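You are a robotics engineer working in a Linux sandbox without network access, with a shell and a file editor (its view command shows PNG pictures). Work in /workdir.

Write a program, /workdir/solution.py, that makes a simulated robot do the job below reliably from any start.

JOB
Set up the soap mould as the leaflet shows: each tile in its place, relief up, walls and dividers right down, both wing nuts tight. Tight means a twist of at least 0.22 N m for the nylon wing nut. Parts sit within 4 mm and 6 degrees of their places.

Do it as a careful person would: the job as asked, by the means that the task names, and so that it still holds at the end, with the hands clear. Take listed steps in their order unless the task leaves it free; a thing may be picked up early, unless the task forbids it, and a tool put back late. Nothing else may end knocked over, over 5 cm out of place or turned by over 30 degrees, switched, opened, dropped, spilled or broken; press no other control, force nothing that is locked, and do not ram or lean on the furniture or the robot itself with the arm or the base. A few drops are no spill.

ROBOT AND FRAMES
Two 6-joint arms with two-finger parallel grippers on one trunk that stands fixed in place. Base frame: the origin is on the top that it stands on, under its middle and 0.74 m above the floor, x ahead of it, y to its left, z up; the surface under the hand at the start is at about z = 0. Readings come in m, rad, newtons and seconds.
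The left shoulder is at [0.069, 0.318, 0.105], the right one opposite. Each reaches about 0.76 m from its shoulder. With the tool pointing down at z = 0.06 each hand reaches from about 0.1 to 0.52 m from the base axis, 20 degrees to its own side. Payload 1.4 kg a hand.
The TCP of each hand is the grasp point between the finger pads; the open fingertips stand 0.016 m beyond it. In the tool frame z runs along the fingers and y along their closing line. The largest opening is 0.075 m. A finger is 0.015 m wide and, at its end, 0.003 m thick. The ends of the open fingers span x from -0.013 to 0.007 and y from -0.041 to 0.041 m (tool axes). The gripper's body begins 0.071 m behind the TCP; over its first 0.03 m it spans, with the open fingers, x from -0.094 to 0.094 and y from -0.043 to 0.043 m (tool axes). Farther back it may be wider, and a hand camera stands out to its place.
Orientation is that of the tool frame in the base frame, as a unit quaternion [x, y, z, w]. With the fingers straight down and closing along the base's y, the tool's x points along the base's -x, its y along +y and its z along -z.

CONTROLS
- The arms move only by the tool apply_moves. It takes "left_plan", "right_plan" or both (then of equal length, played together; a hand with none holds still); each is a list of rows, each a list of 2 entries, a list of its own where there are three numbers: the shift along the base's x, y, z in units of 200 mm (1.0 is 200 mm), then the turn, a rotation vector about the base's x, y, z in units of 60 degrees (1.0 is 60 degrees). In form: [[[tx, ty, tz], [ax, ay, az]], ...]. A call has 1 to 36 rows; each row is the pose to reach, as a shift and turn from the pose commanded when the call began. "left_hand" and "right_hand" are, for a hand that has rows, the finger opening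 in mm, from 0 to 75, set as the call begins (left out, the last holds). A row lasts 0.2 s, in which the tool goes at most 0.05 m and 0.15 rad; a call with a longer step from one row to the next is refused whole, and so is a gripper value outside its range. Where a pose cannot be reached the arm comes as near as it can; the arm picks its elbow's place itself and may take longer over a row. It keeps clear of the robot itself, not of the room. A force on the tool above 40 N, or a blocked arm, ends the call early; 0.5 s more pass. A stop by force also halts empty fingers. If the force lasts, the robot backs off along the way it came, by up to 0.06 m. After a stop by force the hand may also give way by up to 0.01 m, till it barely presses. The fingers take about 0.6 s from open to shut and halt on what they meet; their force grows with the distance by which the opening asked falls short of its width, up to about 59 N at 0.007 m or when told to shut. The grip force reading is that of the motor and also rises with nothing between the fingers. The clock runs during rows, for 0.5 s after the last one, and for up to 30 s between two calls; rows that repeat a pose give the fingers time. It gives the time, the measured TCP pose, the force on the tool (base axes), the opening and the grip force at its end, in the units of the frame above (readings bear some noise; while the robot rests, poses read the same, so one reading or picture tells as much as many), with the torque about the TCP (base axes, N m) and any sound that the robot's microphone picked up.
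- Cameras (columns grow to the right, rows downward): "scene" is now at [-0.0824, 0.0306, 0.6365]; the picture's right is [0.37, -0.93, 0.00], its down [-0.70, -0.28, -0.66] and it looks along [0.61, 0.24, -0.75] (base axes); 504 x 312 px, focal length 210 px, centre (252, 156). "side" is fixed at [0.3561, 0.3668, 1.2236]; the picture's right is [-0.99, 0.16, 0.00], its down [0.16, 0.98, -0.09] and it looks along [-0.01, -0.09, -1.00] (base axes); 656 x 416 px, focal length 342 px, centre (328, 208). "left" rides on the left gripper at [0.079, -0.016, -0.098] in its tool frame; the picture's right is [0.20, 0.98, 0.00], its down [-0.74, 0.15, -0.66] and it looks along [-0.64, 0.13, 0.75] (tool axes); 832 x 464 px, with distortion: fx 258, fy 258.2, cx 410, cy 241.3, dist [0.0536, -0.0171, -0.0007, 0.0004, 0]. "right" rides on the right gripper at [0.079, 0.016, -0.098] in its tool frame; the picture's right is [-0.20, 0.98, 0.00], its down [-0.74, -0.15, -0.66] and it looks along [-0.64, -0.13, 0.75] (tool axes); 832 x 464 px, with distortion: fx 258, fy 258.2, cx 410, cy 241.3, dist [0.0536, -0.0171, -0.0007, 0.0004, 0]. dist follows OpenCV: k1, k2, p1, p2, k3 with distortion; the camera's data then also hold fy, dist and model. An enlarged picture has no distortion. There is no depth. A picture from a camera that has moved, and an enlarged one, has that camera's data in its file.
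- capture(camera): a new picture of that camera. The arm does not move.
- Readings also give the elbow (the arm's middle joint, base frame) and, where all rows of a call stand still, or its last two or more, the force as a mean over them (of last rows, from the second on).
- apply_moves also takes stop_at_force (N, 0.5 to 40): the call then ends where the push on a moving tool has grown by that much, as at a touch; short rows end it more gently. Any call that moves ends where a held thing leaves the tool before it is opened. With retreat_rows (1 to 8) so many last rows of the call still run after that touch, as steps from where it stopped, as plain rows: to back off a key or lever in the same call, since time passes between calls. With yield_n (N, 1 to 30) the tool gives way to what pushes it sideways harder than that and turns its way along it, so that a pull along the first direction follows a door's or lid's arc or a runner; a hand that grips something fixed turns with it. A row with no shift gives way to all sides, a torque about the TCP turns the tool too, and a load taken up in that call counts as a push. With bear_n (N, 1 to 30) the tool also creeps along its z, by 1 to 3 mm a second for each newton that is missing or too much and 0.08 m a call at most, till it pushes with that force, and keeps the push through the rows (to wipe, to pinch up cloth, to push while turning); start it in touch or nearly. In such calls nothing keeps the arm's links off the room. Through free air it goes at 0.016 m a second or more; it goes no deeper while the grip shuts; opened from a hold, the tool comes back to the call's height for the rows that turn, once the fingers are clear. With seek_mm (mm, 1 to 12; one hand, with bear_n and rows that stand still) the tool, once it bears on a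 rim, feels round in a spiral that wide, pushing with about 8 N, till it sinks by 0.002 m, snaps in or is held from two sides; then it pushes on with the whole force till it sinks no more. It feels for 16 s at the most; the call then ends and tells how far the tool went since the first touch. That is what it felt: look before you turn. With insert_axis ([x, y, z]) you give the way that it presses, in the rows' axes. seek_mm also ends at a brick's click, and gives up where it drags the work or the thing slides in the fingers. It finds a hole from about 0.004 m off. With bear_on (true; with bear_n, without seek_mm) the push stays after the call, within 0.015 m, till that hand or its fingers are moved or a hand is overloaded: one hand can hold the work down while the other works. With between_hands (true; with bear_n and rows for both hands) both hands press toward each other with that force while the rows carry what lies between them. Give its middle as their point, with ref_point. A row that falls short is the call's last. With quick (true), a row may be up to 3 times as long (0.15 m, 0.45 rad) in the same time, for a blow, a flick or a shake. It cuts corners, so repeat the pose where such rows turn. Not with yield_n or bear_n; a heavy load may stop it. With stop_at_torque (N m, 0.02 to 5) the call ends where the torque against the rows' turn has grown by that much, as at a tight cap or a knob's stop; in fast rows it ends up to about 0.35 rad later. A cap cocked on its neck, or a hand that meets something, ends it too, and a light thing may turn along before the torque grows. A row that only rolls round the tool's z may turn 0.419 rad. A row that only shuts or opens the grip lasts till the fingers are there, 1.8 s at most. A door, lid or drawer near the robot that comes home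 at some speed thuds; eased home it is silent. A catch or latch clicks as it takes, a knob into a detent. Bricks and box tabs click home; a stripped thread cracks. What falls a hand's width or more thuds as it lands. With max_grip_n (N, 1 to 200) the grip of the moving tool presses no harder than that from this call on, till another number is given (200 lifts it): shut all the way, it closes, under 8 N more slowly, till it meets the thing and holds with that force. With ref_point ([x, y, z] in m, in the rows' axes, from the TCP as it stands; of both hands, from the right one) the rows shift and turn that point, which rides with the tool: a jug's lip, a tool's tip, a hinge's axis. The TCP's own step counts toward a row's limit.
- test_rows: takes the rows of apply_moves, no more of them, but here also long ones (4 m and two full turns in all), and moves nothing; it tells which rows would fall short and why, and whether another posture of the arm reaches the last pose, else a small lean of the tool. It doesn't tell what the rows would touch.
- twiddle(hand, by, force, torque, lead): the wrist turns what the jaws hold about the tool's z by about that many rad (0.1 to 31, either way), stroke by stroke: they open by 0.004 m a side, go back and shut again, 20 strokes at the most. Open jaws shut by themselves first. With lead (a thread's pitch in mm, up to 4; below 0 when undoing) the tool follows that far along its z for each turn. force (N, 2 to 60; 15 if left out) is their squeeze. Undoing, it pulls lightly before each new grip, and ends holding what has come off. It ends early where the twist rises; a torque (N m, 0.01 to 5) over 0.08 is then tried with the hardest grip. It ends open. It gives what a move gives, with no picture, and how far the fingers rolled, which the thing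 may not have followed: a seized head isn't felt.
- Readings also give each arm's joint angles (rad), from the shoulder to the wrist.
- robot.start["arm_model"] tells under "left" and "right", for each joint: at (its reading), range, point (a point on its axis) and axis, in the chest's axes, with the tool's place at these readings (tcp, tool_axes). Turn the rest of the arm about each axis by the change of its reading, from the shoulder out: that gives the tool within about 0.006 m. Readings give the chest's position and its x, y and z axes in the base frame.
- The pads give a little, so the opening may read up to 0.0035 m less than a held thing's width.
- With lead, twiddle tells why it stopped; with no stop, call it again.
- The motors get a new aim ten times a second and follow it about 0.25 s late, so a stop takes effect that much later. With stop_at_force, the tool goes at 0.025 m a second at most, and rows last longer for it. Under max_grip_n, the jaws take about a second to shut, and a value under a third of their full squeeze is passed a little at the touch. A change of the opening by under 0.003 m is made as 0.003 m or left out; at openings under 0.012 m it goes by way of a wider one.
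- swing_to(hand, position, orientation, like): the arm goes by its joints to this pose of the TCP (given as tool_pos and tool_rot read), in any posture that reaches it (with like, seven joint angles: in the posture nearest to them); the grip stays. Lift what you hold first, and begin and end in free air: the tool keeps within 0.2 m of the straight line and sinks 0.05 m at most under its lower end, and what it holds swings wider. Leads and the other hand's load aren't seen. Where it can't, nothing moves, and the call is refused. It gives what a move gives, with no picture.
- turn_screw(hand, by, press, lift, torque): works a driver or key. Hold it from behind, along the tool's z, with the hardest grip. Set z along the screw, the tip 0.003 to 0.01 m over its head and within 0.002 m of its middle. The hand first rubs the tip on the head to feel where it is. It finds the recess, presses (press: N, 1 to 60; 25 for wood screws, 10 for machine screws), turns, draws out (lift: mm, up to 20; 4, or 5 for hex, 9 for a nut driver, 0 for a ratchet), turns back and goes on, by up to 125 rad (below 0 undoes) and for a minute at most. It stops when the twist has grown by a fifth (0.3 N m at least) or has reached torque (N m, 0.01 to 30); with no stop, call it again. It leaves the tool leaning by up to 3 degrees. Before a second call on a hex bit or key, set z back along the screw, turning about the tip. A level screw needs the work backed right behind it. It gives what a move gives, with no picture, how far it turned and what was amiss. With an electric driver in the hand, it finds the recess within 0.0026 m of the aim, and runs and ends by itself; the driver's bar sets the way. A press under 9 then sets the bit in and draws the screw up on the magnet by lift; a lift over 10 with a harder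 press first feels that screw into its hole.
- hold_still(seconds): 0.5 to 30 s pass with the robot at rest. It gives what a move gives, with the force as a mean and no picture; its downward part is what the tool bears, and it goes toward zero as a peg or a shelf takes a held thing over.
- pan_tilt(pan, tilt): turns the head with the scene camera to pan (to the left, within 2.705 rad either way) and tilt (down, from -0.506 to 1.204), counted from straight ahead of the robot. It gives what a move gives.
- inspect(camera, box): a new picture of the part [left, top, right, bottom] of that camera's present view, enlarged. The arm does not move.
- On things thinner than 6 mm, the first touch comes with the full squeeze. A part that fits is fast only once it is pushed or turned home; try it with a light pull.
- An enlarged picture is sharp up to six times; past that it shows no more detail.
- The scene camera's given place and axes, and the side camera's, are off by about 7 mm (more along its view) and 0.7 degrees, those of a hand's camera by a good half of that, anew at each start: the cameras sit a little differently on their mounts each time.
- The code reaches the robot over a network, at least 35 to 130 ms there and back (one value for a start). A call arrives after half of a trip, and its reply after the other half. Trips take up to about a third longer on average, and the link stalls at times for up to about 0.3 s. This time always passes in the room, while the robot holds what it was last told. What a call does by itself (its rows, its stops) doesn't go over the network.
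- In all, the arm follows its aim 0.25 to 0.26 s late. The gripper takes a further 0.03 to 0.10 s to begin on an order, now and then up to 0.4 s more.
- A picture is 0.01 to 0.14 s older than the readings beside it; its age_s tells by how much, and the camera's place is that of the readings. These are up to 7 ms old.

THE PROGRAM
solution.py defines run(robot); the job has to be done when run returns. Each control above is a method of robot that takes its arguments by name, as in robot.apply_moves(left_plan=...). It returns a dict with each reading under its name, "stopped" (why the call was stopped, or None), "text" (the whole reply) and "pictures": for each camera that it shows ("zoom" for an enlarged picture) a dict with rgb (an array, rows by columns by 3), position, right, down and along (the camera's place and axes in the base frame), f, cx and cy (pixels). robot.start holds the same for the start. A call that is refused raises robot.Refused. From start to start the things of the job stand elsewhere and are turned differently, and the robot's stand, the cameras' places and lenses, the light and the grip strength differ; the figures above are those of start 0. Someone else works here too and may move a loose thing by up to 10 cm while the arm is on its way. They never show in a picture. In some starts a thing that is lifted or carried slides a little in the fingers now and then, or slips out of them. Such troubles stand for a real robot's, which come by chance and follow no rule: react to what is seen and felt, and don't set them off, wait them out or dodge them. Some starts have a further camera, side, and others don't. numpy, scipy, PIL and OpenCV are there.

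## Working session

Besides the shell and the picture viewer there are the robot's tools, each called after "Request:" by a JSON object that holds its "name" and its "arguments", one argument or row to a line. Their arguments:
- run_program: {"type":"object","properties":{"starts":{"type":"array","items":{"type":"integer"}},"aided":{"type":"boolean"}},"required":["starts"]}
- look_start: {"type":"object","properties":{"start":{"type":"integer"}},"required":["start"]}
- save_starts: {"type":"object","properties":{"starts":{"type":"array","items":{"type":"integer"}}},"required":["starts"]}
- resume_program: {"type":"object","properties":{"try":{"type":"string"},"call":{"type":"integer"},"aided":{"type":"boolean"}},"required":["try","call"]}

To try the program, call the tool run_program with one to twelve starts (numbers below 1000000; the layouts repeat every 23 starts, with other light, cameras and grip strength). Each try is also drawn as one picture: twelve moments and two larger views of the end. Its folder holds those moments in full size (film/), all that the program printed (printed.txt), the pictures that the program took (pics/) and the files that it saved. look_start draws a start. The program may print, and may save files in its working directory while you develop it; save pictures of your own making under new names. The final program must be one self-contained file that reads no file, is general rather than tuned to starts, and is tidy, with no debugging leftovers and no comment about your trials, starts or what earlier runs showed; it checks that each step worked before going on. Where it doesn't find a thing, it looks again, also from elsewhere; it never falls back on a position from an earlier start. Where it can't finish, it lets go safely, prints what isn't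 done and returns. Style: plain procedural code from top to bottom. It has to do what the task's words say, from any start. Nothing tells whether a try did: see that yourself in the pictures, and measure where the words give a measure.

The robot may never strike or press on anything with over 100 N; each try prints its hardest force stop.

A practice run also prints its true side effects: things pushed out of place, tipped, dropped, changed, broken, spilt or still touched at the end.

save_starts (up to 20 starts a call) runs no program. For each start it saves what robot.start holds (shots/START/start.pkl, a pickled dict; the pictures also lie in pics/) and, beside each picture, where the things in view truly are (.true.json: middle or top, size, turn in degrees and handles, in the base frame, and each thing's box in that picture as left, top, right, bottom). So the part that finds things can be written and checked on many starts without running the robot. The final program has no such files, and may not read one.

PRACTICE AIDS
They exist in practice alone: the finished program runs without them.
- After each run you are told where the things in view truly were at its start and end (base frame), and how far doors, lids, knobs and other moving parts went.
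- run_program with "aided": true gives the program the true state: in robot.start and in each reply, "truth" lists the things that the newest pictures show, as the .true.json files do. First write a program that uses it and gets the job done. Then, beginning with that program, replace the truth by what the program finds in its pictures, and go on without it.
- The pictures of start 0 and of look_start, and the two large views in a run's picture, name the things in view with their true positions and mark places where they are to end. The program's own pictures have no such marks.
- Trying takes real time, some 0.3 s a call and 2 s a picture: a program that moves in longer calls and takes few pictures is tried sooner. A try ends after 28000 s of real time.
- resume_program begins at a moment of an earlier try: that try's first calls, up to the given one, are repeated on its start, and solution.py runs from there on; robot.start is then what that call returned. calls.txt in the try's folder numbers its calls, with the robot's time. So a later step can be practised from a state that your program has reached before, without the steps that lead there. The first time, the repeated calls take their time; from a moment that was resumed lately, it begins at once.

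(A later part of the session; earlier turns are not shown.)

```bash
cd /workdir; cat src/5_motion.py src/7_calibration.py
```

```text
# ---------------------------------------------------------------- moving

class Setback(Exception):
    """A step did not work; the message says what was seen or felt."""


def note(job, reply):
    job["now"].update(reply)
    return reply


def read_pose(job, arm):
    return pose(Rotation.from_quat(job["now"][arm + "_tool_rot"]).as_matrix(), job["now"][arm + "_tool_pos"])


def joints(job, arm):
    return inverse(arm, read_pose(job, arm))[0]


def tool(job, arm):
    return tool_for(job, arm, joints(job, arm))


def opening(job, arm):
    return job["now"][arm + "_opening"]


def aim(job, arm):
    """Where the tool was last told to go."""
    return tool_for(job, arm, job["command"][arm])


def play(job, arm, path, jaws=None, **options):
    """Sends the arm through a list of joint angles, a row each. Gives the reason if it was stopped."""
    path = [job["command"][arm]] + [np.clip(q, Q_LOW + 0.005, Q_HIGH - 0.005) for q in path]
    rows = [path[0]]
    for a, b in zip(path, path[1:]):
        d = offset(forward(arm, b), forward(arm, a))
        rows += list(np.linspace(a, b, int(max(norm(d[:3]) / 0.044, norm(d[3:]) / 0.135)) + 2)[1:])
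    if jaws is not None:
        options[arm + "_hand"] = float(np.clip(jaws * 1000, 0, 75))
    for first in range(0, len(rows) - 1, 36):
        poses = forward(arm, rows[first:first + 37])
        plan = [(offset(T, poses[0]) / np.repeat([0.2, np.pi / 3], 3)).reshape(2, 3).tolist() for T in poses[1:]]
        stopped = note(job, job["robot"].apply_moves(**{arm + "_plan": plan}, **options))["stopped"]
        job["command"][arm] = joints(job, arm) if stopped else rows[first + len(plan)]
        if stopped or "bear_n" in options:
            job["adrift"].add(arm)
        held = job["held"]
        if held and held["arm"] == arm and opening(job, arm) < max(held["opening"] - 0.008, held["opening"] / 3):
            job["poses"][held["name"]], job["held"] = tool(job, arm) @ held["in_hand"], None
            raise Setback(f"the {job['kind'][held['name']]} slipped out of the fingers")
        if stopped:
            return stopped
    return None


def line(start, end, step):
    d = offset(end, start)
    n = int(max(norm(d[:3]), 0.2 * norm(d[3:])) / step - 1e-6) + 1
    return [nudged(start, d * k / n) for k in range(1, n + 1)]


def glide(job, arm, targets, step=0.015, **options):
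    """Moves the tool along straight lines through the targets."""
    corners = [aim(job, arm)] + list(targets)
    poses = [T for a, b in zip(corners, corners[1:]) for T in line(a, b, step)]
    return play(job, arm, joints_for(job, arm, np.array(poses))[0], **options)


def set_jaws(job, arm, width, force=200):
    play(job, arm, [job["command"][arm]], jaws=width, max_grip_n=force)


def lag(job, arm):
    """How far the aim lies beyond the tool, which weight and friction hold back."""
    limit = np.repeat([0.016, 0.08], 3)
    return np.clip(offset(aim(job, arm), tool(job, arm)), -limit, limit)


def reach(job, arm, target, **options):
    return glide(job, arm, [nudged(target, lag(job, arm))], **options)


def move_by(job, arm, x=0.0, y=0.0, z=0.0, **options):
    return glide(job, arm, [shift(x, y, z) @ aim(job, arm)], **options)


def line_up(job, arm, target, points, within, way=(0, 0, -1), trim=None):
    """Comes at the target along way, again and again, till the points that ride with the tool land within so much."""
    trim, way = lag(job, arm) if trim is None else trim, np.array(way, float)
    for n in range(9):
        near = nudged(target, trim)
        stopped = glide(job, arm, [pose(p=-0.009 * way) @ near, near], step=0.006)
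        if stopped:
            raise Setback(f"the {arm} hand was stopped while lining up: {stopped}")
        error = offset(target, tool(job, arm))
        misses = error[:3] + np.cross(error[3:], points - target[:3, 3])
        if norm(np.cross(misses, way)).max() < within * (1 + 0.12 * n) and abs(error[:3] @ way) < 0.003:
            break
        trim = trim + error * (0.8 if n < 2 else 0.5)
    job["unloaded"] = job["now"][arm + "_force"][2]


def bearing_force(job, arm):
    """How much harder the tool is pushed up than when it last hung free."""
    return job["now"][arm + "_force"][2] - job["unloaded"]


def lower(job, arm, target, press=4.0):
    """Lowers the tool to the target, pressing lightly where it hangs back. Gives how far above it ends."""
    for n in range(6):
        error = offset(target, tool(job, arm))
        if n and (error[2] > -0.001 or bearing_force(job, arm) > press or lag(job, arm)[2] < -0.0155):
            break
        down = max(error[2] - 0.0005, -0.004) if n else error[2]
        if glide(job, arm, [nudged(aim(job, arm), np.r_[error[:2] / 2, down, error[3:] / 2])], step=0.005, stop_at_force=20):
            break
    return tool(job, arm)[2, 3] - target[2, 3]


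def ease_off(job, arm):
    glide(job, arm, [shift(0, 0, 0.001) @ tool(job, arm)])


def carried_balls(job, arm):
    balls, held = hand_balls(arm, opening(job, arm)), job["held"]
    return np.vstack([balls, part_balls(job["kind"][held["name"]], held["in_hand"])]) if held and held["arm"] == arm else balls


def travel(job, arm, q, jaws=None):
    """Takes the arm to the joint angles q, over and around what is on the bench."""
    other = ARMS[1 - ARMS.index(arm)]
    if other in job["out"] and np.abs(q - Q_REST).max() > 0.01:
        rest(job, other)
    job["out"].add(arm)
    job["joint_error"][arm] = job["calibration"][arm]
    around = obstacles(job, [job["held"]["name"]] if job["held"] else [])
    path, room = route(job, arm, job["command"][arm], q, carried_balls(job, arm), around)
    tools = tool_for(job, arm, path)
    turn = np.abs(np.diff(path, axis=0)).max(1)
    gone = np.maximum(norm(np.diff(tools[:, :3, 3], axis=0)), 0.3 * turn) / np.clip(room[1:], 0.012, 0.036)
    time = np.r_[0, np.cumsum(gone + 1e-6)]
    rows = np.array([np.interp(np.linspace(0, time[-1], int(time[-1]) + 2)[1:], time, angles) for angles in path.T]).T
    stopped = play(job, arm, list(rows) + [q], jaws=jaws)
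    if stopped:
        raise Setback(f"the {arm} arm was stopped on its way: {stopped}")
    if arm in job["adrift"] and room[-1] > 0.008:
        T = forward(arm, q)
        try:
            note(job, job["robot"].swing_to(hand=arm, position=T[:3, 3].tolist(), orientation=Rotation.from_matrix(T[:3, :3]).as_quat().tolist(),
                                            like=np.insert(q, 2, 0).tolist()))
            job["adrift"].discard(arm)
        except job["robot"].Refused:
            pass


def travel_to(job, arm, T, jaws=None):
    job["joint_error"][arm] = job["calibration"][arm]
    travel(job, arm, np.clip(joints_for(job, arm, T)[0], Q_LOW + 0.01, Q_HIGH - 0.01), jaws)


def rest(job, arm):
    if arm in job["out"]:
        travel(job, arm, Q_REST)
        job["out"].discard(arm)


# ---------------------------------------------------------------- calibrating the arms and cameras on the parts

FINGERTIP = np.array([0.0, 0.0, 0.016])


def fingertips_seen(job, arm):
    """Where the point between the fingertips lies for the hand's camera, or None if the fingers show badly."""
    views = []
    for width in (0.02, 0.075):
        set_jaws(job, arm, width)
        view = look(job, arm, apply(tool(job, arm), np.array(cuboid(-30, 15, -55, 55, -20, 25)) / 1000))
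        view["only here"] = [("hand", FINGERS[k], shift(0, k * opening(job, arm) / 2, 0)) for k in (-1, 1)]
        views.append(dict(view, body="camera", mount=np.eye(4)))
    nominal = job["nominal mount"][arm]
    poses = search(views, [], {"hand": np.eye(4), "camera": nominal}, ["camera"], {"hand"}, 3.5, 0.1)
    result = fit(views, [], poses, [prior("camera", None, nominal, 4, 0.2)], {"hand"}, (5, 3, 2), 2.0)
    return apply(inv(result["poses"]["camera"]), FINGERTIP) if result["share"]["hand"] > 0.7 else None


def viewpoints(job, arm):
    """Joint angles, as unlike as may be, at which the hand looks at the base, and then at other parts, from a safe height."""
    rng, chosen, n = np.random.default_rng(0), [], 800
    others = [T[:3, 3] for name, T in job["poses"].items() if job["kind"][name] != "nut"]
    for centres, count in (([job["poses"]["base"][:3, 3]], 4), (others, 9)):
        centre = rng.choice(centres, n) + [0, 0, 0.02]
        bearing = np.arctan2(*(centre - arm_foot(arm)).T[1::-1])
        R = rz(bearing) @ ry(-rng.uniform(-0.2, 0.9, n)) @ rx(rng.uniform(-0.45, 0.45, n)) @ rz(rng.uniform(-1.2, 1.2, n)) @ DOWN
        tools = pose(R, centre - R[:, :, 2] * rng.uniform(0.14, 0.21, (n, 1)))
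        q, margin = joints_for(job, arm, tools)
        room = np.minimum(clearance(tools, hand_balls(arm, 0.075), obstacles(job)), room_for_arm(job, arm, q, obstacles(job)))
        q = q[(margin > 0.1) & (tools[:, 2, 3] > 0.14) & (room > 0.035)]
        while len(q) and len(chosen) < count:
            gaps = norm((q[:, None] - chosen) * [3, 2, 2, 1, 1, 0.6]).min(1) if chosen else -norm(q - q.mean(0))
            chosen.append(q[gaps.argmax()])
    return chosen


def landmarks(job):
    return {name for name in job["poses"] if job["kind"][name] != "nut"}


def total_share(result, names):
    return sum(result["share"][name] * result["count"][name] for name in names) / (sum(result["count"][name] for name in names) + 10)


def landmark_view(job, arm, mm, degrees):
    """A whole picture from the hand, with the hand's pose fitted to the parts in it; None if that fails."""
    view = kept(job, view_of(job, arm, enlarged(job, arm, (0, 0) + job["lens"][arm]["rgb"].shape[1::-1])))
    body, scene, poses = view["body"], bench_scene(job), poses_with(job, [view])
    for spread in (1, 2, 0.5, 3):
        start = search([view], scene, poses, [body], landmarks(job), spread * mm, spread * degrees, frame=view["pose"] @ shift(0, 0, 0.1))
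        result = fit([view], scene, start, [prior(body, None, start[body], 10, 2)], landmarks(job), (8, 5, 3), 5.0)
        if total_share(result, landmarks(job)) > 0.55:
            return dict(view, pose=result["poses"][body], covariance=result["covariance"][body])
    return None


def adjust(job, views):
    """Fits the parts and the views' cameras to one another."""
    poses, names = poses_with(job, views), landmarks(job)
    priors = [prior(view["body"], None, view["pose"], 6, 0.6) for view in views] + [belief(job, name, poses) for name in names]
    result = fit(views, bench_scene(job), poses, priors, names, (6, 4, 3, 2), 6.0)
    job["poses"].update({name: result["poses"][name] for name in names})
    start = result["poses"]
    for view in views:
        alone = fit([view], bench_scene(job), start, [prior(view["body"], None, start[view["body"]], 10, 2)], names, (2,), 6.0)
        view.update(pose=alone["poses"][view["body"]], covariance=alone["covariance"][view["body"]])


def solve_calibration(job, source, views, fingertips=None):
    """Finds how an arm or the head stands, how its joints misread and how its camera sits. Gives each view's misfit."""
    views = [view for view in views if view["source"] == source]
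    sigma = np.r_[0.015, 0.015, 0.004, 0.012, 0.02, 0.02, np.full(6, 0.03), np.repeat([0.007, 0.012] if source == "head" else [0.004, 0.005], 3)]
    floor = np.diag(np.repeat([0.0007, 0.003], 3) ** 2)
    weights = [np.linalg.cholesky(inv(4 * view["covariance"] + floor)).T for view in views]

    def residuals(x):
        stand, joint_error, mount = (x * sigma).reshape(3, 6)
        job["stand"][source], job["mount"][source] = nudged(np.eye(4), stand), nudged(job["nominal mount"][source], mount)
        job["calibration"][source] = job["joint_error"][source] = joint_error
        misfits = []
        for view, weight in zip(views, weights):
            T = job["stand"][source] @ view["reading"] if source == "head" else tool_for(job, source, view["reading"])
            misfits.append(weight @ offset(T @ job["mount"][source] @ inv(view["mount"]), view["pose"]))
        if fingertips is not None:
            misfits.append((apply(job["mount"][source], fingertips) - FINGERTIP) / 0.0003)
        return np.concatenate(misfits + [x])

    best = least_squares(residuals, np.zeros(len(sigma)), loss="soft_l1", f_scale=2, max_nfev=25).x
    return norm(residuals(best)[:6 * len(views)].reshape(-1, 6))


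def calibrate(job, views):
    """Has each hand look at the parts from several sides, and works out the errors of the arms and the head."""
    fingertips = dict.fromkeys(ARMS)
    for arm in ARMS:
        rest(job, arm)
        fingertips[arm], count = fingertips_seen(job, arm), 0
        solve_calibration(job, arm, views, fingertips[arm])
        for q in viewpoints(job, arm):
            travel(job, arm, q)
            if fingertips[arm] is None:
                fingertips[arm] = fingertips_seen(job, arm)
            view = landmark_view(job, arm, *((4, 0.7) if count else (12, 2.0)))
            if view:
                views, count = views + [view], count + 1
                solve_calibration(job, arm, views, fingertips[arm])
        if count < 4:
            raise Setback(f"the {arm} hand's camera does not find the parts")
    adjust(job, views)
    for source in ARMS + ["head"]:
        if np.median(solve_calibration(job, source, views, fingertips.get(source))) > 5:
            raise Setback(f"the pictures from the {source} camera do not agree")
    job["calibrated"] = True
```

```bash
cd /workdir; cat src/6_looking.py
```

```text
# ---------------------------------------------------------------- looking

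def turn_head(job, pan, tilt):
    pan, tilt = float(pan), float(min(tilt, 1.2))
    if np.abs(np.subtract(job["now"]["head pan, tilt"], (pan, tilt))).max() > 0.02:
        note(job, job["robot"].pan_tilt(pan=pan, tilt=tilt))


def head_camera(job):
    """Roughly where the head's camera is, reckoned from where it was at the start."""
    (pan, tilt), pivot = job["now"]["head pan, tilt"], np.array([-0.16, 0, 0])
    position = pivot + rz(pan - job["first pan"]) @ (job["lens"]["head"]["position"] - pivot)
    return pose(rz(pan - np.pi / 2) @ rx(-np.pi / 2 - tilt), position)


def enlarged(job, camera, box):
    return job["robot"].inspect(camera="scene" if camera == "head" else camera, box=[int(b) for b in box])["pictures"]["zoom"]


def view_of(job, camera, picture):
    view = make_view(picture, camera, job["mount"][camera])
    view.update(source=camera, reading=view["reported"] if camera == "head" else joints(job, camera))
    if camera == "head":
        job["head"] = job["stand"]["head"] @ view["reported"]
    return view


def pixels(job, camera, points):
    """Where points show in a camera's whole picture, as shares of its width and height."""
    lens = job["lens"][camera]
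    seen = apply(inv(head_camera(job) if camera == "head" else tool(job, camera) @ job["mount"][camera]), points)
    return ([lens["cx"], lens["cy"]] + lens["f"] * seen[:, :2] / np.maximum(seen[:, 2:], 0.01)) / lens["rgb"].shape[1::-1]


def face(job, points):
    if (np.abs(pixels(job, "head", points) - 0.5) > 0.45).any():
        x, y, z = points.mean(0)
        turn_head(job, np.arctan2(y, x + 0.16), np.arctan2(0.63 - z, np.hypot(x + 0.16, y) - 0.08))


def look(job, camera, points):
    """A picture from the head or a hand, enlarged so that the points fill it."""
    uv, size = np.clip(pixels(job, camera, points), 0, 1), job["lens"][camera]["rgb"].shape[1::-1]
    half = np.clip(np.ptp(uv, axis=0).max() * 1.08 + 0.03, 1 / 6, 1) / 2
    centre = np.clip((uv.min(0) + uv.max(0)) / 2, half, 1 - half)
    return view_of(job, camera, enlarged(job, camera, np.r_[(centre - half) * size, (centre + half) * size]))


def outline(job, name, T=None, margin=0.0):
    box = SHAPES[job["kind"][name]]["box"] + np.outer([-1, 1], [margin, margin, margin])
    return apply(job["poses"][name] if T is None else T, corners_of(box))


def link_masks(job, arm):
    frames = job["stand"][arm] @ [pose(p=arm_foot(arm) - [0, 0, 0.15]), *links(arm, joints(job, arm) + job["joint_error"][arm])]
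    return [("bench", mask, T) for mask, T in zip([LINK_MASK] * 3 + [WRIST_MASK], frames)]


def bench_scene(job):
    return [(name, SHAPES[job["kind"][name]], np.eye(4)) for name in job["poses"]] + [("bench", solid, T) for solid, T in job["racks"]]


def scene_now(job):
    """All that may show in a picture, as (body, shape, pose on the body), and the bodies' poses."""
    poses = dict(job["poses"], bench=np.eye(4), head=job["head"], **{arm: tool(job, arm) for arm in ARMS})
    if job["held"]:
        poses[job["held"]["name"]] = poses[job["held"]["arm"]] @ job["held"]["in_hand"]
    scene = bench_scene(job)
    for arm in ARMS:
        scene += [(arm, FINGER_MASKS[k], shift(0, k * opening(job, arm) / 2, 0)) for k in (-1, 1)]
        scene += [(arm, HAND_MASK, np.eye(4))] + link_masks(job, arm)
    return scene, poses


def kept(job, view):
    """Makes a view independent of the robot's later moves: it gets a body of its own, and the arms as they stood."""
    scene, poses = scene_now(job)
    old, new = view["body"], f"{view['body']} at {job['now']['time']} {view['centre']}"
    robot = [(new, solid, local) if name == old else ("bench", solid, poses[name] @ local) for name, solid, local in scene[len(bench_scene(job)):]]
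    return dict(view, body=new, pose=poses[old], **{"only here": robot})


def poses_with(job, views):
    return dict(job["poses"], bench=np.eye(4), **{view["body"]: view["pose"] for view in views})


def belief(job, name, poses):
    """What is known of a body's pose before a picture is fitted."""
    T, held = poses[name], job["held"]
    if name in ARMS or name == "head":
        return prior(name, None, T, *((1.5, 0.3) if name in ARMS else (0.8, 0.1)))
    if held and held["name"] == name:
        slide, in_hand = 0.3 if held["checked"] else 3, inv(poses[held["arm"]]) @ T
        if job["kind"][name] == "nut":
            return prior(name, held["arm"], in_hand, (0.3, slide, slide), (5, 1.5, 12), in_hand @ shift(0, 0, 0.015))
        return prior(name, held["arm"], in_hand, (slide, 0.3, slide), (0.4, 4, 0.4), shift(-0.004, 0, 0.002))
    if name in job["placed"] and job["kind"][name] == "nut":
        on_base = inv(poses["base"]) @ T
        return prior(name, "base", pose(rz(heading(on_base)), np.r_[job["placed"][name][:2, 3], on_base[2, 3]]), (0.3, 0.3, 3), (2, 2, 10))
    if name in job["placed"]:
        play = (0.3, 0.3, 0.5) if job["kind"][name] in ("block", "cleat") else (0.5, 0.6, 0.5)
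        return prior(name, "base", nearest_alike(job["kind"][name], job["placed"][name], inv(poses["base"]) @ T), play, (0.5, 0.3, 1))
    flat, gap = levelled(job["kind"][name], T)
    if lies_flat(job["kind"][name], T):
        return prior(name, None, flat, (8, 8, 0.3), (2, 10, 10), pose(rz(heading(T)), flat[:3, 3]))
    if gap < 0.0025:
        return prior(name, None, flat, (8, 8, 0.2), (0.15, 0.15, 5))
    return prior(name, None, T, (8, 8, 1.5), (3, 3, 5))


def shows(job, result, name):
    """How well a part's edges were found; a glossy black nut never shows all of its own."""
    return result["share"][name] / (0.75 if job["kind"][name] == "nut" else 1)


def mould(job):
    return ["base"] + list(job["placed"])


def adopt(job, result, names, arm=None):
    """Takes fitted poses over, and with them where the arm's hand truly is."""
    job["poses"].update({name: result["poses"][name] for name in names})
    if arm:
        job["joint_error"][arm] = job["joint_error"][arm] + joints_for(job, arm, result["poses"][arm])[0] - joints(job, arm)
    if job["held"] and job["held"]["name"] in names:
        job["held"]["in_hand"] = inv(result["poses"][job["held"]["arm"]]) @ result["poses"][job["held"]["name"]]


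def grooves_seen(view, scene, poses, name, kind):
    """How plainly a wall's or a block's grooves show where its pose puts them."""
    if kind == "wall":
        spots, beside = [(x, y, z) for x in (-GROOVE_X, GROOVE_X) for y, z in GROOVE_PROBES], [8, 0, 0]
    else:
        spots, beside = [(y - 8, 0, z) for y, z in GROOVE_PROBES], [0, 8, 0]
    camera = poses[view["body"]] @ view["mount"]
    points = apply(inv(camera) @ poses[name], (np.array(spots)[:, None] + np.outer([0, -1, 1], beside)).reshape(-1, 3) / 1000)
    uv = project(view, points)
    placed = [(body, solid, poses[body] @ local) for body, solid, local in scene + view.get("only here", [])]
    depth = cast(camera[:3, 3], rays_of(view, camera, uv), placed)[0]
    shown = ((depth > points[:, 2] - 0.001) & (uv > 0).all(1) & (uv < view["size"]).all(1)).reshape(-1, 3).all(1)
    colour = opponent(sample(view["rgb"], uv)).reshape(-1, 3, 3)
    return (np.minimum(norm(colour[:, :1] - colour[:, 1:]).min(1), 0.4) - 0.12)[shown].sum()


GROOVE_PROBES = [(y, z) for y in (-5.5, -3.8) for z in (0, 50)] * 2 + [(-7, z) for z in (12, 20, 30, 38)]


def right_way_round(view, scene, poses, name, kind):
    """The part's pose, turned half round if its grooves are on the other side."""
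    if kind not in ("wall", "block"):
        return poses[name]
    options = [poses[name], poses[name] @ pose(rz(np.pi))]
    return options[np.argmax([grooves_seen(view, scene, dict(poses, **{name: T}), name, kind) for T in options])]


# ---------------------------------------------------------------- finding things on the bench

# How each material differs from the bench in the picture (see opponent): lit from above, and in the shade.
TINTS = {"table": [(0, 0, 0), (-0.45, 0, 0.02)], "red": [(-0.15, 0.52, -0.07), (-0.8, 0.68, 0.19)],
         "pine": [(0.23, 0.04, 0.19), (-0.45, 0.21, 0.33)], "white": [(0.56, -0.43, -0.42), (0, -0.3, -0.31)],
         "pink": [(0.35, 0.87, -1.0), (-0.39, 1.0, -0.85)], "yellow": [(0.19, 0.03, 1.64), (-0.57, 0.19, 1.85)],
         "green": [(-0.02, -2.0, 0.53), (-0.74, -1.6, 0.68)], "black": [(-0.9, -0.38, -0.5), (-1.4, -0.25, -0.3)],
         "room": [(0.2, -1.9, -1.0), (-0.5, -1.5, -0.9)]}
VANTAGES = [(None, -0.4), (None, 0.55), ("left", 0.85), ("right", -0.75)]
RACK_TOP = 0.005
Q_ASIDE = np.array([0.75, 0.35, 1.0, 0.9, np.pi / 2, 0.0])


def camera_of(view):
    return view["pose"] @ view["mount"]


def silhouettes(job, view, scene, material=None):
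    mask, poses = np.zeros(view["rgb"].shape[:2], np.uint8), poses_with(job, [view])
    for name, solid, local in scene:
        for box, m in zip(solid["boxes"], solid["material"]):
            points = apply(inv(camera_of(view)) @ poses[name] @ local, corners_of(box))
            if material in (None, m) and points[:, 2].max() > 0.05:
                points[:, 2] = np.maximum(points[:, 2], 0.03)
                cv2.fillConvexPoly(mask, cv2.convexHull(np.round(project(view, points)).astype(np.int32)), 1)
    return cv2.dilate(mask, np.ones((3, 3))) > 0


def with_materials(job, view):
    """Adds to a view of the head the material that each pixel shows, judged against the colour of the bench."""
    if "bench colour" not in job:
        uv = project(view, apply(inv(camera_of(view)), grid(range(120, 520, 10), range(-400, 300, 10), [0], 0)[:, :3]))
        job["bench colour"] = np.median(sample(view["rgb"], uv[((uv > 0) & (uv < view["size"])).all(1)]), 0)
    colour = opponent(view["rgb"] * ALBEDO[0] / job["bench colour"]) - opponent(ALBEDO[0])
    tints = np.array(list(TINTS.values()), np.float32).reshape(-1, 3) * [0.25, 1, 1]
    nearest = ((tints ** 2).sum(1) - 2 * (colour * [0.25, 1, 1]) @ tints.T).argmin(2)
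    view.update(material=np.array([MATERIALS.index(m) for m in TINTS])[nearest // 2], lit=nearest % 2 == 0)
    return view


def wide_view(job, vantage):
    """The head's whole picture at twice its size, with one arm held aside or both at rest."""
    aside, pan = vantage
    for arm in ARMS:
        if arm != aside:
            rest(job, arm)
    if aside:
        travel(job, aside, Q_ASIDE)
    turn_head(job, pan, 0.85)
    h, w = np.array(job["lens"]["head"]["rgb"].shape[:2]) // 2
    quarters = [[enlarged(job, "head", (x, y, x + w, y + h)) for x in (0, w)] for y in (0, h)]
    rgb = np.vstack([np.hstack([quarter["rgb"] for quarter in row]) for row in quarters])
    return with_materials(job, kept(job, view_of(job, "head", dict(quarters[0][0], rgb=rgb))))


def template(kind, T):
    """Points on a part's upper side, points inside it and points just around it, as it lies at T."""
    solid = SHAPES[kind]
    low, high = apply(T, solid["points"]).min(0) - 0.008, apply(T, solid["points"]).max(0) + 0.008
    xy = np.stack(np.meshgrid(np.arange(low[0], high[0], 0.0013), np.arange(low[1], high[1], 0.0013), indexing="ij"), -1)
    depth, material, _ = cast(np.array([0, 0, 8.0]), np.c_[xy.reshape(-1, 2) / 8, -np.ones(xy.size // 2)], [(kind, solid, T)])
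    hit, own = (depth < 8).reshape(xy.shape[:2]).astype(np.uint8), (material == solid["material"][0]).reshape(xy.shape[:2])
    top = np.c_[xy[own], 8 - depth[own.ravel()]]
    around = xy[cv2.dilate(hit, np.ones((11, 11))) > cv2.dilate(hit, np.ones((5, 5)))]
    top, around = (points[np.linspace(0, len(points) - 1, 47).astype(int)] for points in (top, around))
    inside = top[::2] * [1, 1, 0.6 if kind != "nut" else 1]
    return top, inside, np.c_[around, np.full(len(around), np.median(top[:, 2]))]


def candidates(job, view, kind, R, height, area):
    """Likely poses of a part that is turned by R and lies at some height, judged by the materials in a view."""
    rng = np.random.default_rng(0)
    scene, camera, m = bench_scene(job), camera_of(view), SHAPES[kind]["material"][0]
    robot = silhouettes(job, view, view["only here"])
    own = (view["material"] == m) & ~silhouettes(job, view, scene, m) & ~(robot & (MATERIALS[m] in ("white", "black")))
    lit = own & (view["lit"] | (kind == "nut"))
    doubt = 0.35 * (robot | silhouettes(job, view, scene))
    around = lit if kind != "nut" else (view["material"] != MATERIALS.index("table")) & (doubt == 0) | own
    maps = np.dstack([np.maximum(lit, doubt), np.maximum(own, doubt), around]).astype(np.float32)
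    T = shift(0, 0, height) @ resting(kind, R)
    groups = template(kind, T)
    points, group = np.vstack(groups), np.repeat([0, 1, 2], [len(g) for g in groups])
    weights = np.array([0.6, 0.4, -0.8])[group] / np.bincount(group)[group]
    rays = rays_of(view, camera, np.argwhere(lit)[:, ::-1])
    xy = camera[:2, 3] + rays[:, :2] * (np.median(groups[0][:, 2]) - camera[2, 3]) / np.minimum(rays[:, 2:], -0.01)
    xy = xy[(xy > area[0]).all(1) & (xy < area[1]).all(1) & (free_of_clutter(job["clutter"], xy) > 0)]
    if not len(xy):
        return []
    radius = norm(points[:, :2]).max()
    xy = rng.permutation(xy[np.unique(np.round(xy / (0.012 if kind == "base" else 0.005)), axis=0, return_index=True)[1]])[:1500]
    yaws = np.arange(0, 2 * np.pi if kind == "nut" else np.pi, min(0.012 / radius, 0.3))
    d = np.c_[np.repeat(xy, len(yaws), 0), np.tile(yaws, len(xy))]

    def scores(d, blur):
        c, s = np.cos(d[:, 2:]), np.sin(d[:, 2:])
        world = np.stack(np.broadcast_arrays(d[:, :1] + c * points[:, 0] - s * points[:, 1], d[:, 1:2] + s * points[:, 0] + c * points[:, 1], points[:, 2]), -1)
        uv = project(view, (world.astype(np.float32) - camera[:3, 3].astype(np.float32)) @ camera[:3, :3].astype(np.float32))
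        values = sample(cv2.GaussianBlur(maps, (0, 0), blur), uv)[:, np.arange(len(points)), group]
        return np.where(((uv > 0) & (uv < view["size"])).all(2), values, 0.3) @ weights

    def distinct(d, score, count):
        keep = []
        for k in np.argsort(-score)[:3000]:
            gaps = np.abs(d[keep] - d[k]) if keep else np.ones((1, 3))
            if (norm(gaps[:, :2]) + radius * np.abs(np.sin(gaps[:, 2] / (1 + (kind == "nut"))))).min() > 0.006 + 0.12 * radius:
                keep.append(k)
                if len(keep) == count:
                    break
        return d[keep], score[keep]

    d, score = distinct(d, np.concatenate([scores(part, 1.5) for part in np.array_split(d, len(d) // 15000 + 1)]), 30)
    for size in (0.005, 0.003, 0.002, 0.001):
        trials = d[:, None] + np.r_[np.zeros((1, 3)), rng.normal(size=(60, 3))] * [size, size, size / radius]
        score = scores(trials.reshape(-1, 3), 0.8).reshape(len(d), -1)
        d, score = trials[np.arange(len(d)), score.argmax(1)], score.max(1)
    return [(value, pose(rz(yaw), (x, y, 0)) @ T) for (x, y, yaw), value in zip(*distinct(d, score, 4))]


def spot(job, views, name, turns, heights=None, area=BENCH):
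    """Looks for a part in views of the head. Gives how well the best pose fits (0 to 1) and that pose."""
    kind = job["kind"][name]
    heights = heights or [RACK_TOP if kind in RACKS and turns[0][2, 2] == 1 else 0]
    found = [(score, T, view) for view in views for R in turns for height in heights for score, T in candidates(job, view, kind, R, height, area)]
    best = 0, None
    for score, T, view in sorted(found, key=lambda f: -f[0])[:5]:
        if score < max(0.25, 2 * best[0] - 1 + 0.05):
            break
        scene, poses = bench_scene(job) + [(name, SHAPES[kind], np.eye(4))], dict(poses_with(job, [view]), **{name: T})
        poses = search([view], scene, poses, [name], {name}, (2.5, 2.5, 0), (0, 0, 0.15 / norm(np.ptp(SHAPES[kind]["box"], axis=0)) * 1.5))
        result = fit([view], scene, poses, [belief(job, name, poses)], {name}, (4, 3), 3.0)
        merit = (score + result["share"][name]) / 2
        if merit > best[0]:
            best = merit, right_way_round(view, scene, result["poses"], name, kind)
    return best


def map_clutter(job, views):
    """Maps the signed distance to the bench's edges and to the tall things on it, with all that these hide."""
    xy = np.stack(np.meshgrid(*[np.arange(low, high, CELL) for low, high in BENCH.T], indexing="ij"), -1)
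    foreign, bare = np.zeros((2,) + xy.shape[:2], bool)
    for view in views:
        known = silhouettes(job, view, bench_scene(job) + view["only here"])
        odd = np.isin(view["material"], [MATERIALS.index(m) for m in ("white", "black", "room")])
        uv = project(view, apply(inv(camera_of(view)), np.dstack([xy, np.zeros(xy.shape[:2])])))
        inside = ((uv > 0) & (uv < view["size"] - 1)).all(2) & (sample(known.astype(np.float32), uv) == 0)
        foreign |= inside & (sample(odd.astype(np.float32), uv) > 0.5)
        bare |= inside & (sample((view["material"] == 0).astype(np.float32), uv) > 0.5)
    foreign = (foreign & ~bare & ((xy[..., 0] > 0.48) | (np.abs(xy[..., 1]) > 0.42))).astype(np.uint8)
    _, labels, stats, _ = cv2.connectedComponentsWithStats(cv2.morphologyEx(foreign, cv2.MORPH_OPEN, np.ones((3, 3))))
    foreign = ((labels > 0) & (stats[labels, cv2.CC_STAT_AREA] > 400)).astype(np.uint8)
    labels = cv2.connectedComponents(1 - cv2.morphologyEx(foreign, cv2.MORPH_CLOSE, np.ones((9, 9))))[1]
    free = (labels == labels[40, 180]).astype(np.uint8)
    sides = xy[(free == 0) & (xy[..., 0] > 0.12) & (xy[..., 0] < 0.48), 1]
    right, left = sides[sides < -0.4].max(initial=BENCH[0, 1]), sides[sides > 0.4].min(initial=BENCH[1, 1])
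    job["walls"] = [block_at(pose(), [[-1, low, 0], [1, high, 1]]) for low, high in ((-2, right), (left, 2))]
    job["clutter"] = CELL * (cv2.distanceTransform(free, cv2.DIST_L2, 5) - cv2.distanceTransform(1 - free, cv2.DIST_L2, 5)).clip(-250, 250)


SURE, LIKELY = 0.78, 0.65


def survey(job, names, views):
    """Finds the named parts anew. Adds to the views, from one side after another, till all of them show well."""
    merits = dict.fromkeys(names, 0)
    for name in names:
        job["poses"].pop(name, None)
    for count, usual, enough in ((2, True, SURE), (4, True, SURE), (4, False, LIKELY)):
        wanted = [name for name in names if merits[name] < enough - 0.15 * (job["kind"][name] == "nut")]
        if wanted:
            views += [wide_view(job, vantage) for vantage in VANTAGES[len(views):count]]
        for name in wanted:
            turns, usual_turns = rest_turns(job["kind"][name]), 4 if job["kind"][name] == "nut" else 1
            best = job["poses"].pop(name, None)
            merit, T = spot(job, views, name, turns[:usual_turns] if usual else turns[usual_turns:])
            if merit > max(merits[name], 0.5):
                merits[name], best = merit, T
            if best is not None:
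                job["poses"][name] = best
```

```bash
cd /workdir; cat src/8_handling.py src/9_nuts.py src/9z_job.py
```

```text
# ---------------------------------------------------------------- taking and placing

def yaw_spread(kind, mm):
    return np.degrees(mm / 1000 / norm(SHAPES[kind]["box"][1, :2]))


def sight(job, arm, name):
    """Fits a loose part, and where the hand truly is, to a picture from that hand."""
    kind = job["kind"][name]
    view = look(job, arm, outline(job, name, margin=0.012))
    scene, before = scene_now(job)
    frame, roll = pose(rz(heading(before[name])), before[name][:3, 3]), 12 if lies_flat(kind, before[name]) else 0.3
    for mm in (3, 1.5, 8):
        poses = search([view], scene, before, [name], {name}, (mm, mm, 1), (0.3, roll, yaw_spread(kind, mm * 0.7)), frame)
        poses[name] = right_way_round(view, scene, poses, name, kind)
        flat = dict(poses, **{name: pose(poses[name][:3, :3], np.r_[poses[name][:2, 3], before[name][2, 3]])})
        result = fit([view], scene, poses, [belief(job, arm, poses), belief(job, name, flat)], {name})
        if shows(job, result, name) > (0.5 if name in job["doubted"] else 0.65):
            adopt(job, result, [name], arm)
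            job["doubted"].discard(name)
            return
    job["doubted"].add(name)
    raise Setback(f"the {kind} is not where it was seen")


def pick(job, plan):
    """Takes the part and lifts it. Gives False if it lies so differently that a new plan is needed."""
    name, arm = plan["name"], plan["arm"]
    kind, planned = job["kind"][name], job["poses"][name]
    grasp, width = GRASPS[kind]["tool"][plan["grasp"]], GRASPS[kind]["width"][plan["grasp"]]
    target = as_gripped(kind, planned) @ grasp
    travel_to(job, arm, target @ BACK_OFF, jaws_for(arm, target, width, obstacles(job, [name])))
    sight(job, arm, name)
    if apart(kind, planned, job["poses"][name]) > 0.008:
        return False
    target = as_gripped(kind, job["poses"][name]) @ grasp
    if lies_flat(kind, planned):
        line_up(job, arm, shift(0, 0, 0.008) @ target, target[None, :3, 3], 0.001)
        lower(job, arm, shift(0, 0, -0.004) @ target)
    else:
        near = target @ shift(0, 0, -0.02)
        line_up(job, arm, near, near[None, :3, 3], 0.0012, target[:3, 2])
        reach(job, arm, target, step=0.006, stop_at_force=18)
        for _ in range(2):
            if abs(offset(target, tool(job, arm))[2]) > 0.0015:
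                reach(job, arm, target, step=0.006, stop_at_force=18)
    if norm(offset(target, tool(job, arm))[:3]) > 0.005:
        raise Setback(f"the fingers do not get around the {kind}")
    set_jaws(job, arm, 0)
    if not -0.005 < opening(job, arm) - width < 0.002 or opening(job, arm) < 0.0003:
        raise Setback(f"the fingers shut to {opening(job, arm) * 1000:.1f} mm on the {kind}")
    seen = inv(tool(job, arm)) @ as_gripped(kind, job["poses"][name])
    slip = offset(seen @ grasp, np.eye(4)) * [1, 0, 1, 0, 1, 0]
    job["held"] = {"name": name, "arm": arm, "grasp": plan["grasp"], "in_hand": nudged(np.eye(4), slip) @ inv(grasp),
                   "width": width, "opening": opening(job, arm), "checked": False}
    stopped = glide(job, arm, [shift(0, 0, 0.03) @ tool(job, arm)], step=0.01)
    if stopped:
        raise Setback(f"lifting the {kind} was stopped: {stopped}")
    return True


def locate(job, arm, name, goal):
    """Fits the hand, the mould and a part that is held or has just been put down to pictures from the hand and the head."""
    held = job["held"] is not None
    scene, before = scene_now(job)
    points = np.vstack([outline(job, name, goal, 0.012), outline(job, name, before[name])])
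    face(job, np.vstack([outline(job, "base"), points]))
    along = (points - goal[:3, 3]) @ goal[:3, 0]
    groups = [points[along < 0], points[along > 0]] if np.ptp(along) > 0.2 else [points]
    views = [look(job, arm, points)] + [look(job, "head", group) for group in groups]
    scene, before = scene_now(job)
    bodies = [other for other in mould(job) if other != name] + [name]
    priors = [belief(job, body, before) for body in [arm, "head"] + bodies]
    for spread in (0, 1, 3, 6):
        poses = before
        if spread:
            poses = search(views[:1], scene, poses, [arm] + [name] * held, set(bodies[:-1]), 1.5 * spread, 0.2 * spread, frame=goal)
            poses = search(views, scene, poses, [name], {name}, np.multiply(spread, (2, 0.3, 2) if held else 1.5),
                           np.multiply(spread, (0.5, 2.5, 0.5) if held else 1.5), frame=poses[arm] if held else None)
        result = fit(views, scene, poses, priors, set(bodies))
        if min(shows(job, result, name), total_share(result, bodies[:-1])) > (0.55 if spread else 0.7):
            adopt(job, result, bodies, arm)
            return
    raise Setback(f"the {job['kind'][name]} or the mould is not where it should be")


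def placed_of(job, kind):
    return [job["poses"][name] for name in job["placed"] if job["kind"][name] == kind]


def aimed(job, goal, kind):
    """The pose on the base for a part that goes to goal, allowing for how the grooves and slots that take it truly stand."""
    if "divider" not in kind:
        return goal
    to_goal = inv(goal)
    if kind == "long divider":
        ends = np.array([apply(to_goal @ T, (-0.0125, 0, 0.04)) for T in placed_of(job, "block")])
        along = np.clip(np.mean([(to_goal @ T)[0, 3] for T in placed_of(job, "wall")]) - ends[:, 0].mean(), -0.0005, 0.0005) + ends[:, 0].mean()
    else:
        def nearest(T, y):
            return min(apply(to_goal @ T, [(k * GROOVE_X / 1000, y, 0.04) for k in (-1, 1)]), key=lambda p: abs(p[1]))
        slot = nearest(placed_of(job, "long divider")[0], 0)
        ends, along = np.array([nearest(T, -0.0045) for T in placed_of(job, "wall")] + [slot]), slot[0]
    slope, across = np.polyfit(ends[:, 0], ends[:, 1], 1)
    return goal @ pose(rz(slope), (along, across, 0))


def scrub(job, arm, kind, size):
    """Rubs the held part to and fro, along and across itself, while it bears lightly on what it has caught on."""
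    centre, t = aim(job, arm), np.arange(1, 37) / 36
    axes, half = (centre @ job["held"]["in_hand"])[:3, :3], SHAPES[kind]["box"][1, :2]
    long, short = axes[:, half.argmax()], axes[:, half.argmin()]
    waves = size * np.minimum(4 * np.minimum(t, 1 - t), 1)[:, None] * np.sin(2 * np.pi * np.outer(t, (3, 4, 2.5)))
    rows = [nudged(centre, np.r_[a * long + b * short, 0, 0, 0.5 * c / max(half.max(), 0.08)]) for a, b, c in waves]
    play(job, arm, joints_for(job, arm, np.array(rows))[0])


def let_go(job):
    """Eases off, opens the fingers and draws them back along their length."""
    held = job["held"]
    name, arm = held["name"], held["arm"]
    T = tool(job, arm)
    job["poses"][name], job["held"] = T @ held["in_hand"], None
    set_jaws(job, arm, jaws_for(arm, T, held["width"], obstacles(job, [name])))
    glide(job, arm, [aim(job, arm) @ BACK_OFF], step=0.008)


def misfit(kind, T, goal):
    """How far a part's corners lie beside, and above, where they would be at the goal."""
    corners = corners_of(SHAPES[kind]["box"])
    gap = apply(T, corners) - apply(nearest_alike(kind, goal, T), corners)
    return norm(gap[:, :2]).max(), gap[:, 2].max()


def next_stop(kind, top):
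    """The height at which to look whether the part has got past the next edge."""
    ahead = [height for height in CATCHES[kind] if top > height - 0.0045]
    return max(min(ahead[0], top) - 0.006, 0) if ahead and kind != "wall" else 0


def work_in(job, arm, name, on_base):
    """Brings the held part from over its seat right down into it, edge by edge, and tries again where it catches."""
    kind, rng = job["kind"][name], np.random.default_rng(len(job["placed"]))
    stop, trim, misses, unsure = None, None, 0, True
    while misses < 10:
        if unsure:
            locate(job, arm, name, job["poses"]["base"] @ on_base)
            job["held"]["checked"] = True
        goal = aimed(job, job["poses"]["base"] @ on_base, kind)
        target = goal @ inv(job["held"]["in_hand"])
        top = misfit(kind, tool(job, arm) @ job["held"]["in_hand"], goal)[1]
        caught = stop is not None and top > stop + 0.004
        if stop == 0 and not caught:
            return
        misses += caught
        if caught and misses % 2:
            scrub(job, arm, kind, 0.006)
        else:
            if caught or stop is None:
                over = shift(0, 0, min(top + 0.002, ENTRY[kind]) + 0.004)
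                target = pose(p=np.r_[rng.normal(size=2) * 0.0006 * (misses > 2), 0]) @ target
                if caught:
                    glide(job, arm, [nudged(shift(0, 0, 0.008) @ tool(job, arm), trim)], step=0.006)
                on_stud = kind in ("block", "cleat", "nut") and top > ENTRY[kind] - 0.004
                feet = apply(over @ goal, corners_of(SHAPES[kind]["box"] * [1, 1, 0]) * (not on_stud))
                line_up(job, arm, over @ target, feet, 0.0005 if "divider" in kind else 0.0008, trim=trim)
                trim = lag(job, arm)
            stop = next_stop(kind, top)
        above = lower(job, arm, shift(0, 0, stop - 0.002 * (stop == 0)) @ target)
        unsure = above > 0.003 + 0.002 * (stop == 0) or kind in ("wall", "long divider", "short divider", "nut")
    raise Setback(f"the {kind} does not go in")


def push_outward(job, arm, out):
    """Raises a wall just off the floor and sets it down against the base's rim, to leave room for the end blocks."""
    seated = tool(job, arm)
    ease_off(job, arm)
    for _ in range(5):
        if tool(job, arm)[2, 3] < seated[2, 3] + 0.0012:
            move_by(job, arm, z=0.0025)
    move_by(job, arm, *(0.006 * out), step=0.003)
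    lower(job, arm, pose(p=0.001 * out - [0, 0, 0.001]) @ seated)


def put_in(job, plan, seat):
    name, arm = plan["name"], plan["arm"]
    kind, on_base = job["kind"][name], inv(job["poses"]["base"]) @ plan["goal"]
    travel_to(job, arm, shift(0, 0, ENTRY[kind] + 0.018) @ plan["goal"] @ inv(job["held"]["in_hand"]))
    work_in(job, arm, name, on_base)
    if kind == "wall":
        push_outward(job, arm, job["poses"]["base"][:3, :3] @ seat[:3, 1])
    ease_off(job, arm)
    let_go(job)
    job["placed"][name], job["poses"][name] = seat, job["poses"]["base"] @ on_base
    if kind == "nut":
        return
    locate(job, arm, name, job["poses"][name])
    beside, above = misfit(kind, job["poses"][name], job["poses"]["base"] @ seat)
    if beside > 0.003 or above > 0.0025:
        del job["placed"][name]
        raise Setback(f"the {kind} sits {beside * 1000:.1f} mm beside and {above * 1000:.1f} mm above its place")


def put_down(job, plan):
    """Stands the held part on the bench, to take it again in another way."""
    name, arm = plan["name"], plan["arm"]
    target = plan["goal"] @ inv(job["held"]["in_hand"])
    travel_to(job, arm, shift(0, 0, 0.025) @ target)
    line_up(job, arm, shift(0, 0, 0.012) @ target, target[None, :3, 3], 0.002)
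    lower(job, arm, shift(0, 0, -0.002) @ target, press=2.5)
    ease_off(job, arm)
    let_go(job)
    job["poses"][name] = levelled(job["kind"][name], job["poses"][name])[0]

# ---------------------------------------------------------------- screwing a nut down

# Half open, the fingers straddle the nut's hub and push both wings round; wide open, they clear the wings.
STRADDLE, CLEAR_OF_WINGS = 0.019, 0.056
TIGHT = 0.36


def stroke_poses(stroke, yaws):
    R = stroke["lean"] @ rz(yaws) @ DOWN
    return pose(R, stroke["centre"] - R @ [-0.002, -0.0015, 0.016])


def plan_stroke(job, name):
    """The arm, its lean and its first heading for half a turn to the right about the nut's stud."""
    around, yaws, options = obstacles(job, [name]), np.arange(72) * np.pi / 36, []
    centre = apply(job["poses"]["base"], np.r_[job["placed"][name][:2, 3], (CLEAT_TOP + 9) / 1000])
    for arm in ARMS:
        for lean in [np.zeros(3)] + [rz(way * np.pi / 4) @ [size, 0, 0] for size in (0.07, 0.14, 0.2) for way in range(8)]:
            stroke = {"arm": arm, "centre": centre, "lean": rot(lean), "trim": np.zeros(6), "idle": [0.08], "snug": False}
            tools = stroke_poses(stroke, yaws)
            q, margin = joints_for(job, arm, tools)
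            room = np.minimum(clearance(tools, hand_balls(arm, CLEAR_OF_WINGS), around), room_for_arm(job, arm, q, around))
            worst = np.min([np.roll(np.minimum(margin, 20 * room), k) for k in range(-1, 38)], 0)
            options.append((min(worst.max(), 0.14) - 0.25 * norm(lean), dict(stroke, first=yaws[worst.argmax()])))
    merit, stroke = max(options, key=lambda option: option[0])
    if merit < -0.03:
        raise Setback("no hand has room to turn the wing nut")
    return stroke


def stroke_yaw(job, stroke):
    """The hand's present heading, counted on from the middle of the stroke."""
    middle_yaw = stroke["first"] - np.pi / 2
    return middle_yaw + heading(rz(-middle_yaw) @ stroke["lean"].T @ aim(job, stroke["arm"])[:3, :3] @ DOWN)


def sweep(job, stroke, yaw, jaws=None, **options):
    """Turns the hand about the stud to a heading, once the jaws are as asked."""
    arm, start = stroke["arm"], stroke_yaw(job, stroke)
    tools = pose(p=stroke["trim"][:3]) @ stroke_poses(stroke, np.linspace(start, yaw, int(abs(yaw - start) / 0.13) + 2))
    path = list(joints_for(job, arm, tools)[0])
    return play(job, arm, path[:1] * (0 if jaws is None else 4) + path[1:], jaws, **options)


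def read_nut(job, arm, name):
    """Fits where the hand is, and how far the nut has turned and sunk on its stud. Gives its height over the cleat."""
    view = look(job, arm, outline(job, name, margin=0.02))
    scene, before = scene_now(job)
    others = [other for other in mould(job) if other != name]
    priors = [prior(arm, None, before[arm], 3, 0.5)] + [belief(job, other, before) for other in others[1:]]
    for spread in (0, 3):
        poses = search([view], scene, before, [arm], set(others), spread, 0.2, frame=before[name]) if spread else before
        poses = fit([view], scene, poses, priors, set(others))["poses"]
        poses = search([view], scene, poses, [name], {name}, (0.3, 0.3, 1.5), (0.5, 0.5, 15 + 15 * spread))
        result = fit([view], scene, poses, priors + [belief(job, name, poses)], set(others + [name]))
        if min(shows(job, result, name), total_share(result, others)) > 0.55:
            adopt(job, result, others + [name], arm)
            return (inv(job["poses"]["base"]) @ job["poses"][name])[2, 3] - CLEAT_TOP / 1000
    return None


def turn_nut(job, stroke):
    """Takes the nut round to the stroke's end, in small steps once it is snug. Gives True as soon as it is tight."""
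    arm, last, jaws = stroke["arm"], stroke["first"] - np.pi, STRADDLE
    for _ in range(35):
        if stroke["snug"]:
            stopped = sweep(job, stroke, max(stroke_yaw(job, stroke) - 0.12 * (jaws is None), last), jaws)
        else:
            stopped = sweep(job, stroke, last, jaws, stop_at_torque=0.2)
        torque, jaws = job["now"][arm + "_wrist_torque"][2], None
        twist = torque - np.median(stroke["idle"])
        if twist > TIGHT and (job["now"][arm + "_finger_force"] > 6 or twist > TIGHT + 0.2):
            return True
        if stroke_yaw(job, stroke) < last + 0.02:
            break
        stroke["snug"] |= "torque" in (stopped or "")
    stroke["snug"] = twist > 0.13
    stroke["idle"] += [torque] * (not stroke["snug"])
    return False


def screw_down(job, name):
    """Turns a nut that sits on its stud, half a turn at a time, till it is tight on the cleat."""
    stroke = plan_stroke(job, name)
    arm, first = stroke["arm"], stroke["first"]
    start = stroke_poses(stroke, first - np.pi / 2)
    travel_to(job, arm, shift(0, 0, 0.03) @ start, CLEAR_OF_WINGS)
    if read_nut(job, arm, name) is None:
        raise Setback("the wing nut is not seen on its stud")
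    line_up(job, arm, start, stroke["centre"][None], 0.0015)
    stroke["trim"] = lag(job, arm)
    heights, tight = [], False
    for _ in range(32):
        heights.append(read_nut(job, arm, name))
        if heights[-3:] == [None] * 3:
            raise Setback("the wing nut is not seen on its stud")
        if tight:
            break
        behind = (heading(job["poses"][name]) - first) % np.pi
        sweep(job, stroke, first if behind < 0.78 else first + behind - np.pi)
        stroke["trim"] = (stroke["trim"] + lag(job, arm)) / 2
        tight = turn_nut(job, stroke)
        job["poses"][name] = pose(rz(heading(tool(job, arm)) + 0.56), job["poses"][name][:3, 3])
        set_jaws(job, arm, CLEAR_OF_WINGS)
    move_by(job, arm, z=0.04)
    if not tight or (heights[-1] or 0) > 0.0012:
        raise Setback("the wing nut does not go down to the cleat")
    job["tight"].add(name)

# ---------------------------------------------------------------- the job

def begin(robot):
    start = robot.start
    job = {"robot": robot, "now": dict(start), "poses": {}, "kind": {"base": "base"}, "placed": {}, "held": None, "racks": [], "doubted": set(), "tight": set(),
           "adrift": set(ARMS), "out": set(ARMS), "calibrated": False, "walls": [], "stand": dict.fromkeys(ARMS + ["head"], np.eye(4)), "calibration": {arm: np.zeros(6) for arm in ARMS},
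           "lens": dict(start["pictures"], head=start["pictures"]["scene"]), "head": camera_pose(start["pictures"]["scene"])}
    job["joint_error"], job["first pan"] = dict(job["calibration"]), start["head pan, tilt"][0]
    job["command"] = {arm: joints(job, arm) for arm in ARMS}
    job["nominal mount"] = dict({arm: inv(read_pose(job, arm)) @ camera_pose(job["lens"][arm]) for arm in ARMS}, head=np.eye(4))
    job["mount"] = dict(job["nominal mount"])
    job["clutter"] = np.ones(np.ceil(np.diff(BENCH, axis=0)[0] / CELL).astype(int), np.float32)
    for kind, _ in sum(STEPS, []):
        job["kind"][f"{kind} {sum(other == kind for other in job['kind'].values()) + 1}"] = kind
    return job


def prepare(job):
    """Finds the parts and what stands around them, and calibrates the robot on them."""
    views = [wide_view(job, vantage) for vantage in VANTAGES]
    for names in (["base"], [name for name in job["kind"] if name != "base"]):
        survey(job, names, views)
        if "base" not in job["poses"]:
            raise Setback("the mould's base is not to be seen")
        adjust(job, views)
        job["racks"] = [(RACKS[job["kind"][name]], T) for name, T in job["poses"].items() if job["kind"][name] in RACKS]
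        map_clutter(job, views)
    calibrate(job, views)


def open_seats(job, step):
    return [(kind, seat) for kind, seat in step if not any(seat is taken for taken in job["placed"].values())]


def loose_nuts(job):
    return [name for name in job["placed"] if job["kind"][name] == "nut" and name not in job["tight"]]


def next_move(job, seats):
    """Brings one part to one of the seats, or a stage nearer to it."""
    if loose_nuts(job):
        return screw_down(job, loose_nuts(job)[0])
    kinds = {kind for kind, _ in seats}
    names = [job["held"]["name"]] if job["held"] else [name for name in job["poses"] if job["kind"][name] in kinds and name not in job["placed"]]
    plan = plan_move(job, names, seats)
    if plan is None:
        raise Setback("no way is found to take the next part")
    if job["held"] or pick(job, plan):
        if plan["seat"] is None:
            put_down(job, plan)
        else:
            put_in(job, plan, seats[plan["seat"]][1])


def get_clear(job, arm):
    """Lifts what the hand holds over the mould, or else lets go of whatever is between its fingers and draws back."""
    held = job["held"]
    if held and held["arm"] == arm:
        lowest = outline(job, held["name"], tool(job, arm) @ held["in_hand"])[:, 2].min()
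        if lowest < 0.1 and glide(job, arm, [shift(0, 0, 0.105 - lowest) @ tool(job, arm)], step=0.008):
            let_go(job)
    elif tool(job, arm)[2, 3] < 0.125:
        glide(job, arm, [tool(job, arm)] * 2, jaws=opening(job, arm) + 0.012 * (job["now"][arm + "_finger_force"] > 3))
        glide(job, arm, [aim(job, arm) @ shift(0, 0, -0.03)], step=0.008)


def find_mould(job, views):
    """Finds the base again, with all that is on it."""
    names, scene, before = mould(job), bench_scene(job), poses_with(job, views)
    for mm in (0, 5, 25, 60):
        poses = search(views, scene, before, names, set(names), (mm, mm, 0), (0, 0, mm / 4)) if mm else before
        result = fit(views, scene, poses, [belief(job, name, poses) for name in names], set(names), (6, 4, 3), 3.0)
        if total_share(result, names) > 0.6:
            return adopt(job, result, names)
    raise Setback("the mould is not to be seen")


def recover(job):
    """Gets the hands out of the way and finds the mould and the loose parts anew."""
    for arm in ARMS:
        if arm in job["out"]:
            get_clear(job, arm)
    views = [wide_view(job, vantage) for vantage in VANTAGES[:2]]
    find_mould(job, views)
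    survey(job, [name for name in job["kind"] if name not in mould(job) and not (job["held"] and job["held"]["name"] == name)], views)


def run(robot):
    job = begin(robot)
    prepare(job)
    work(job)


def work(job):
    for step in STEPS:
        setbacks = 0
        while open_seats(job, step) or loose_nuts(job):
            try:
                next_move(job, open_seats(job, step))
            except Setback as setback:
                print(setback)
                setbacks += 1
                if setbacks > 3:
                    raise
                recover(job)
```

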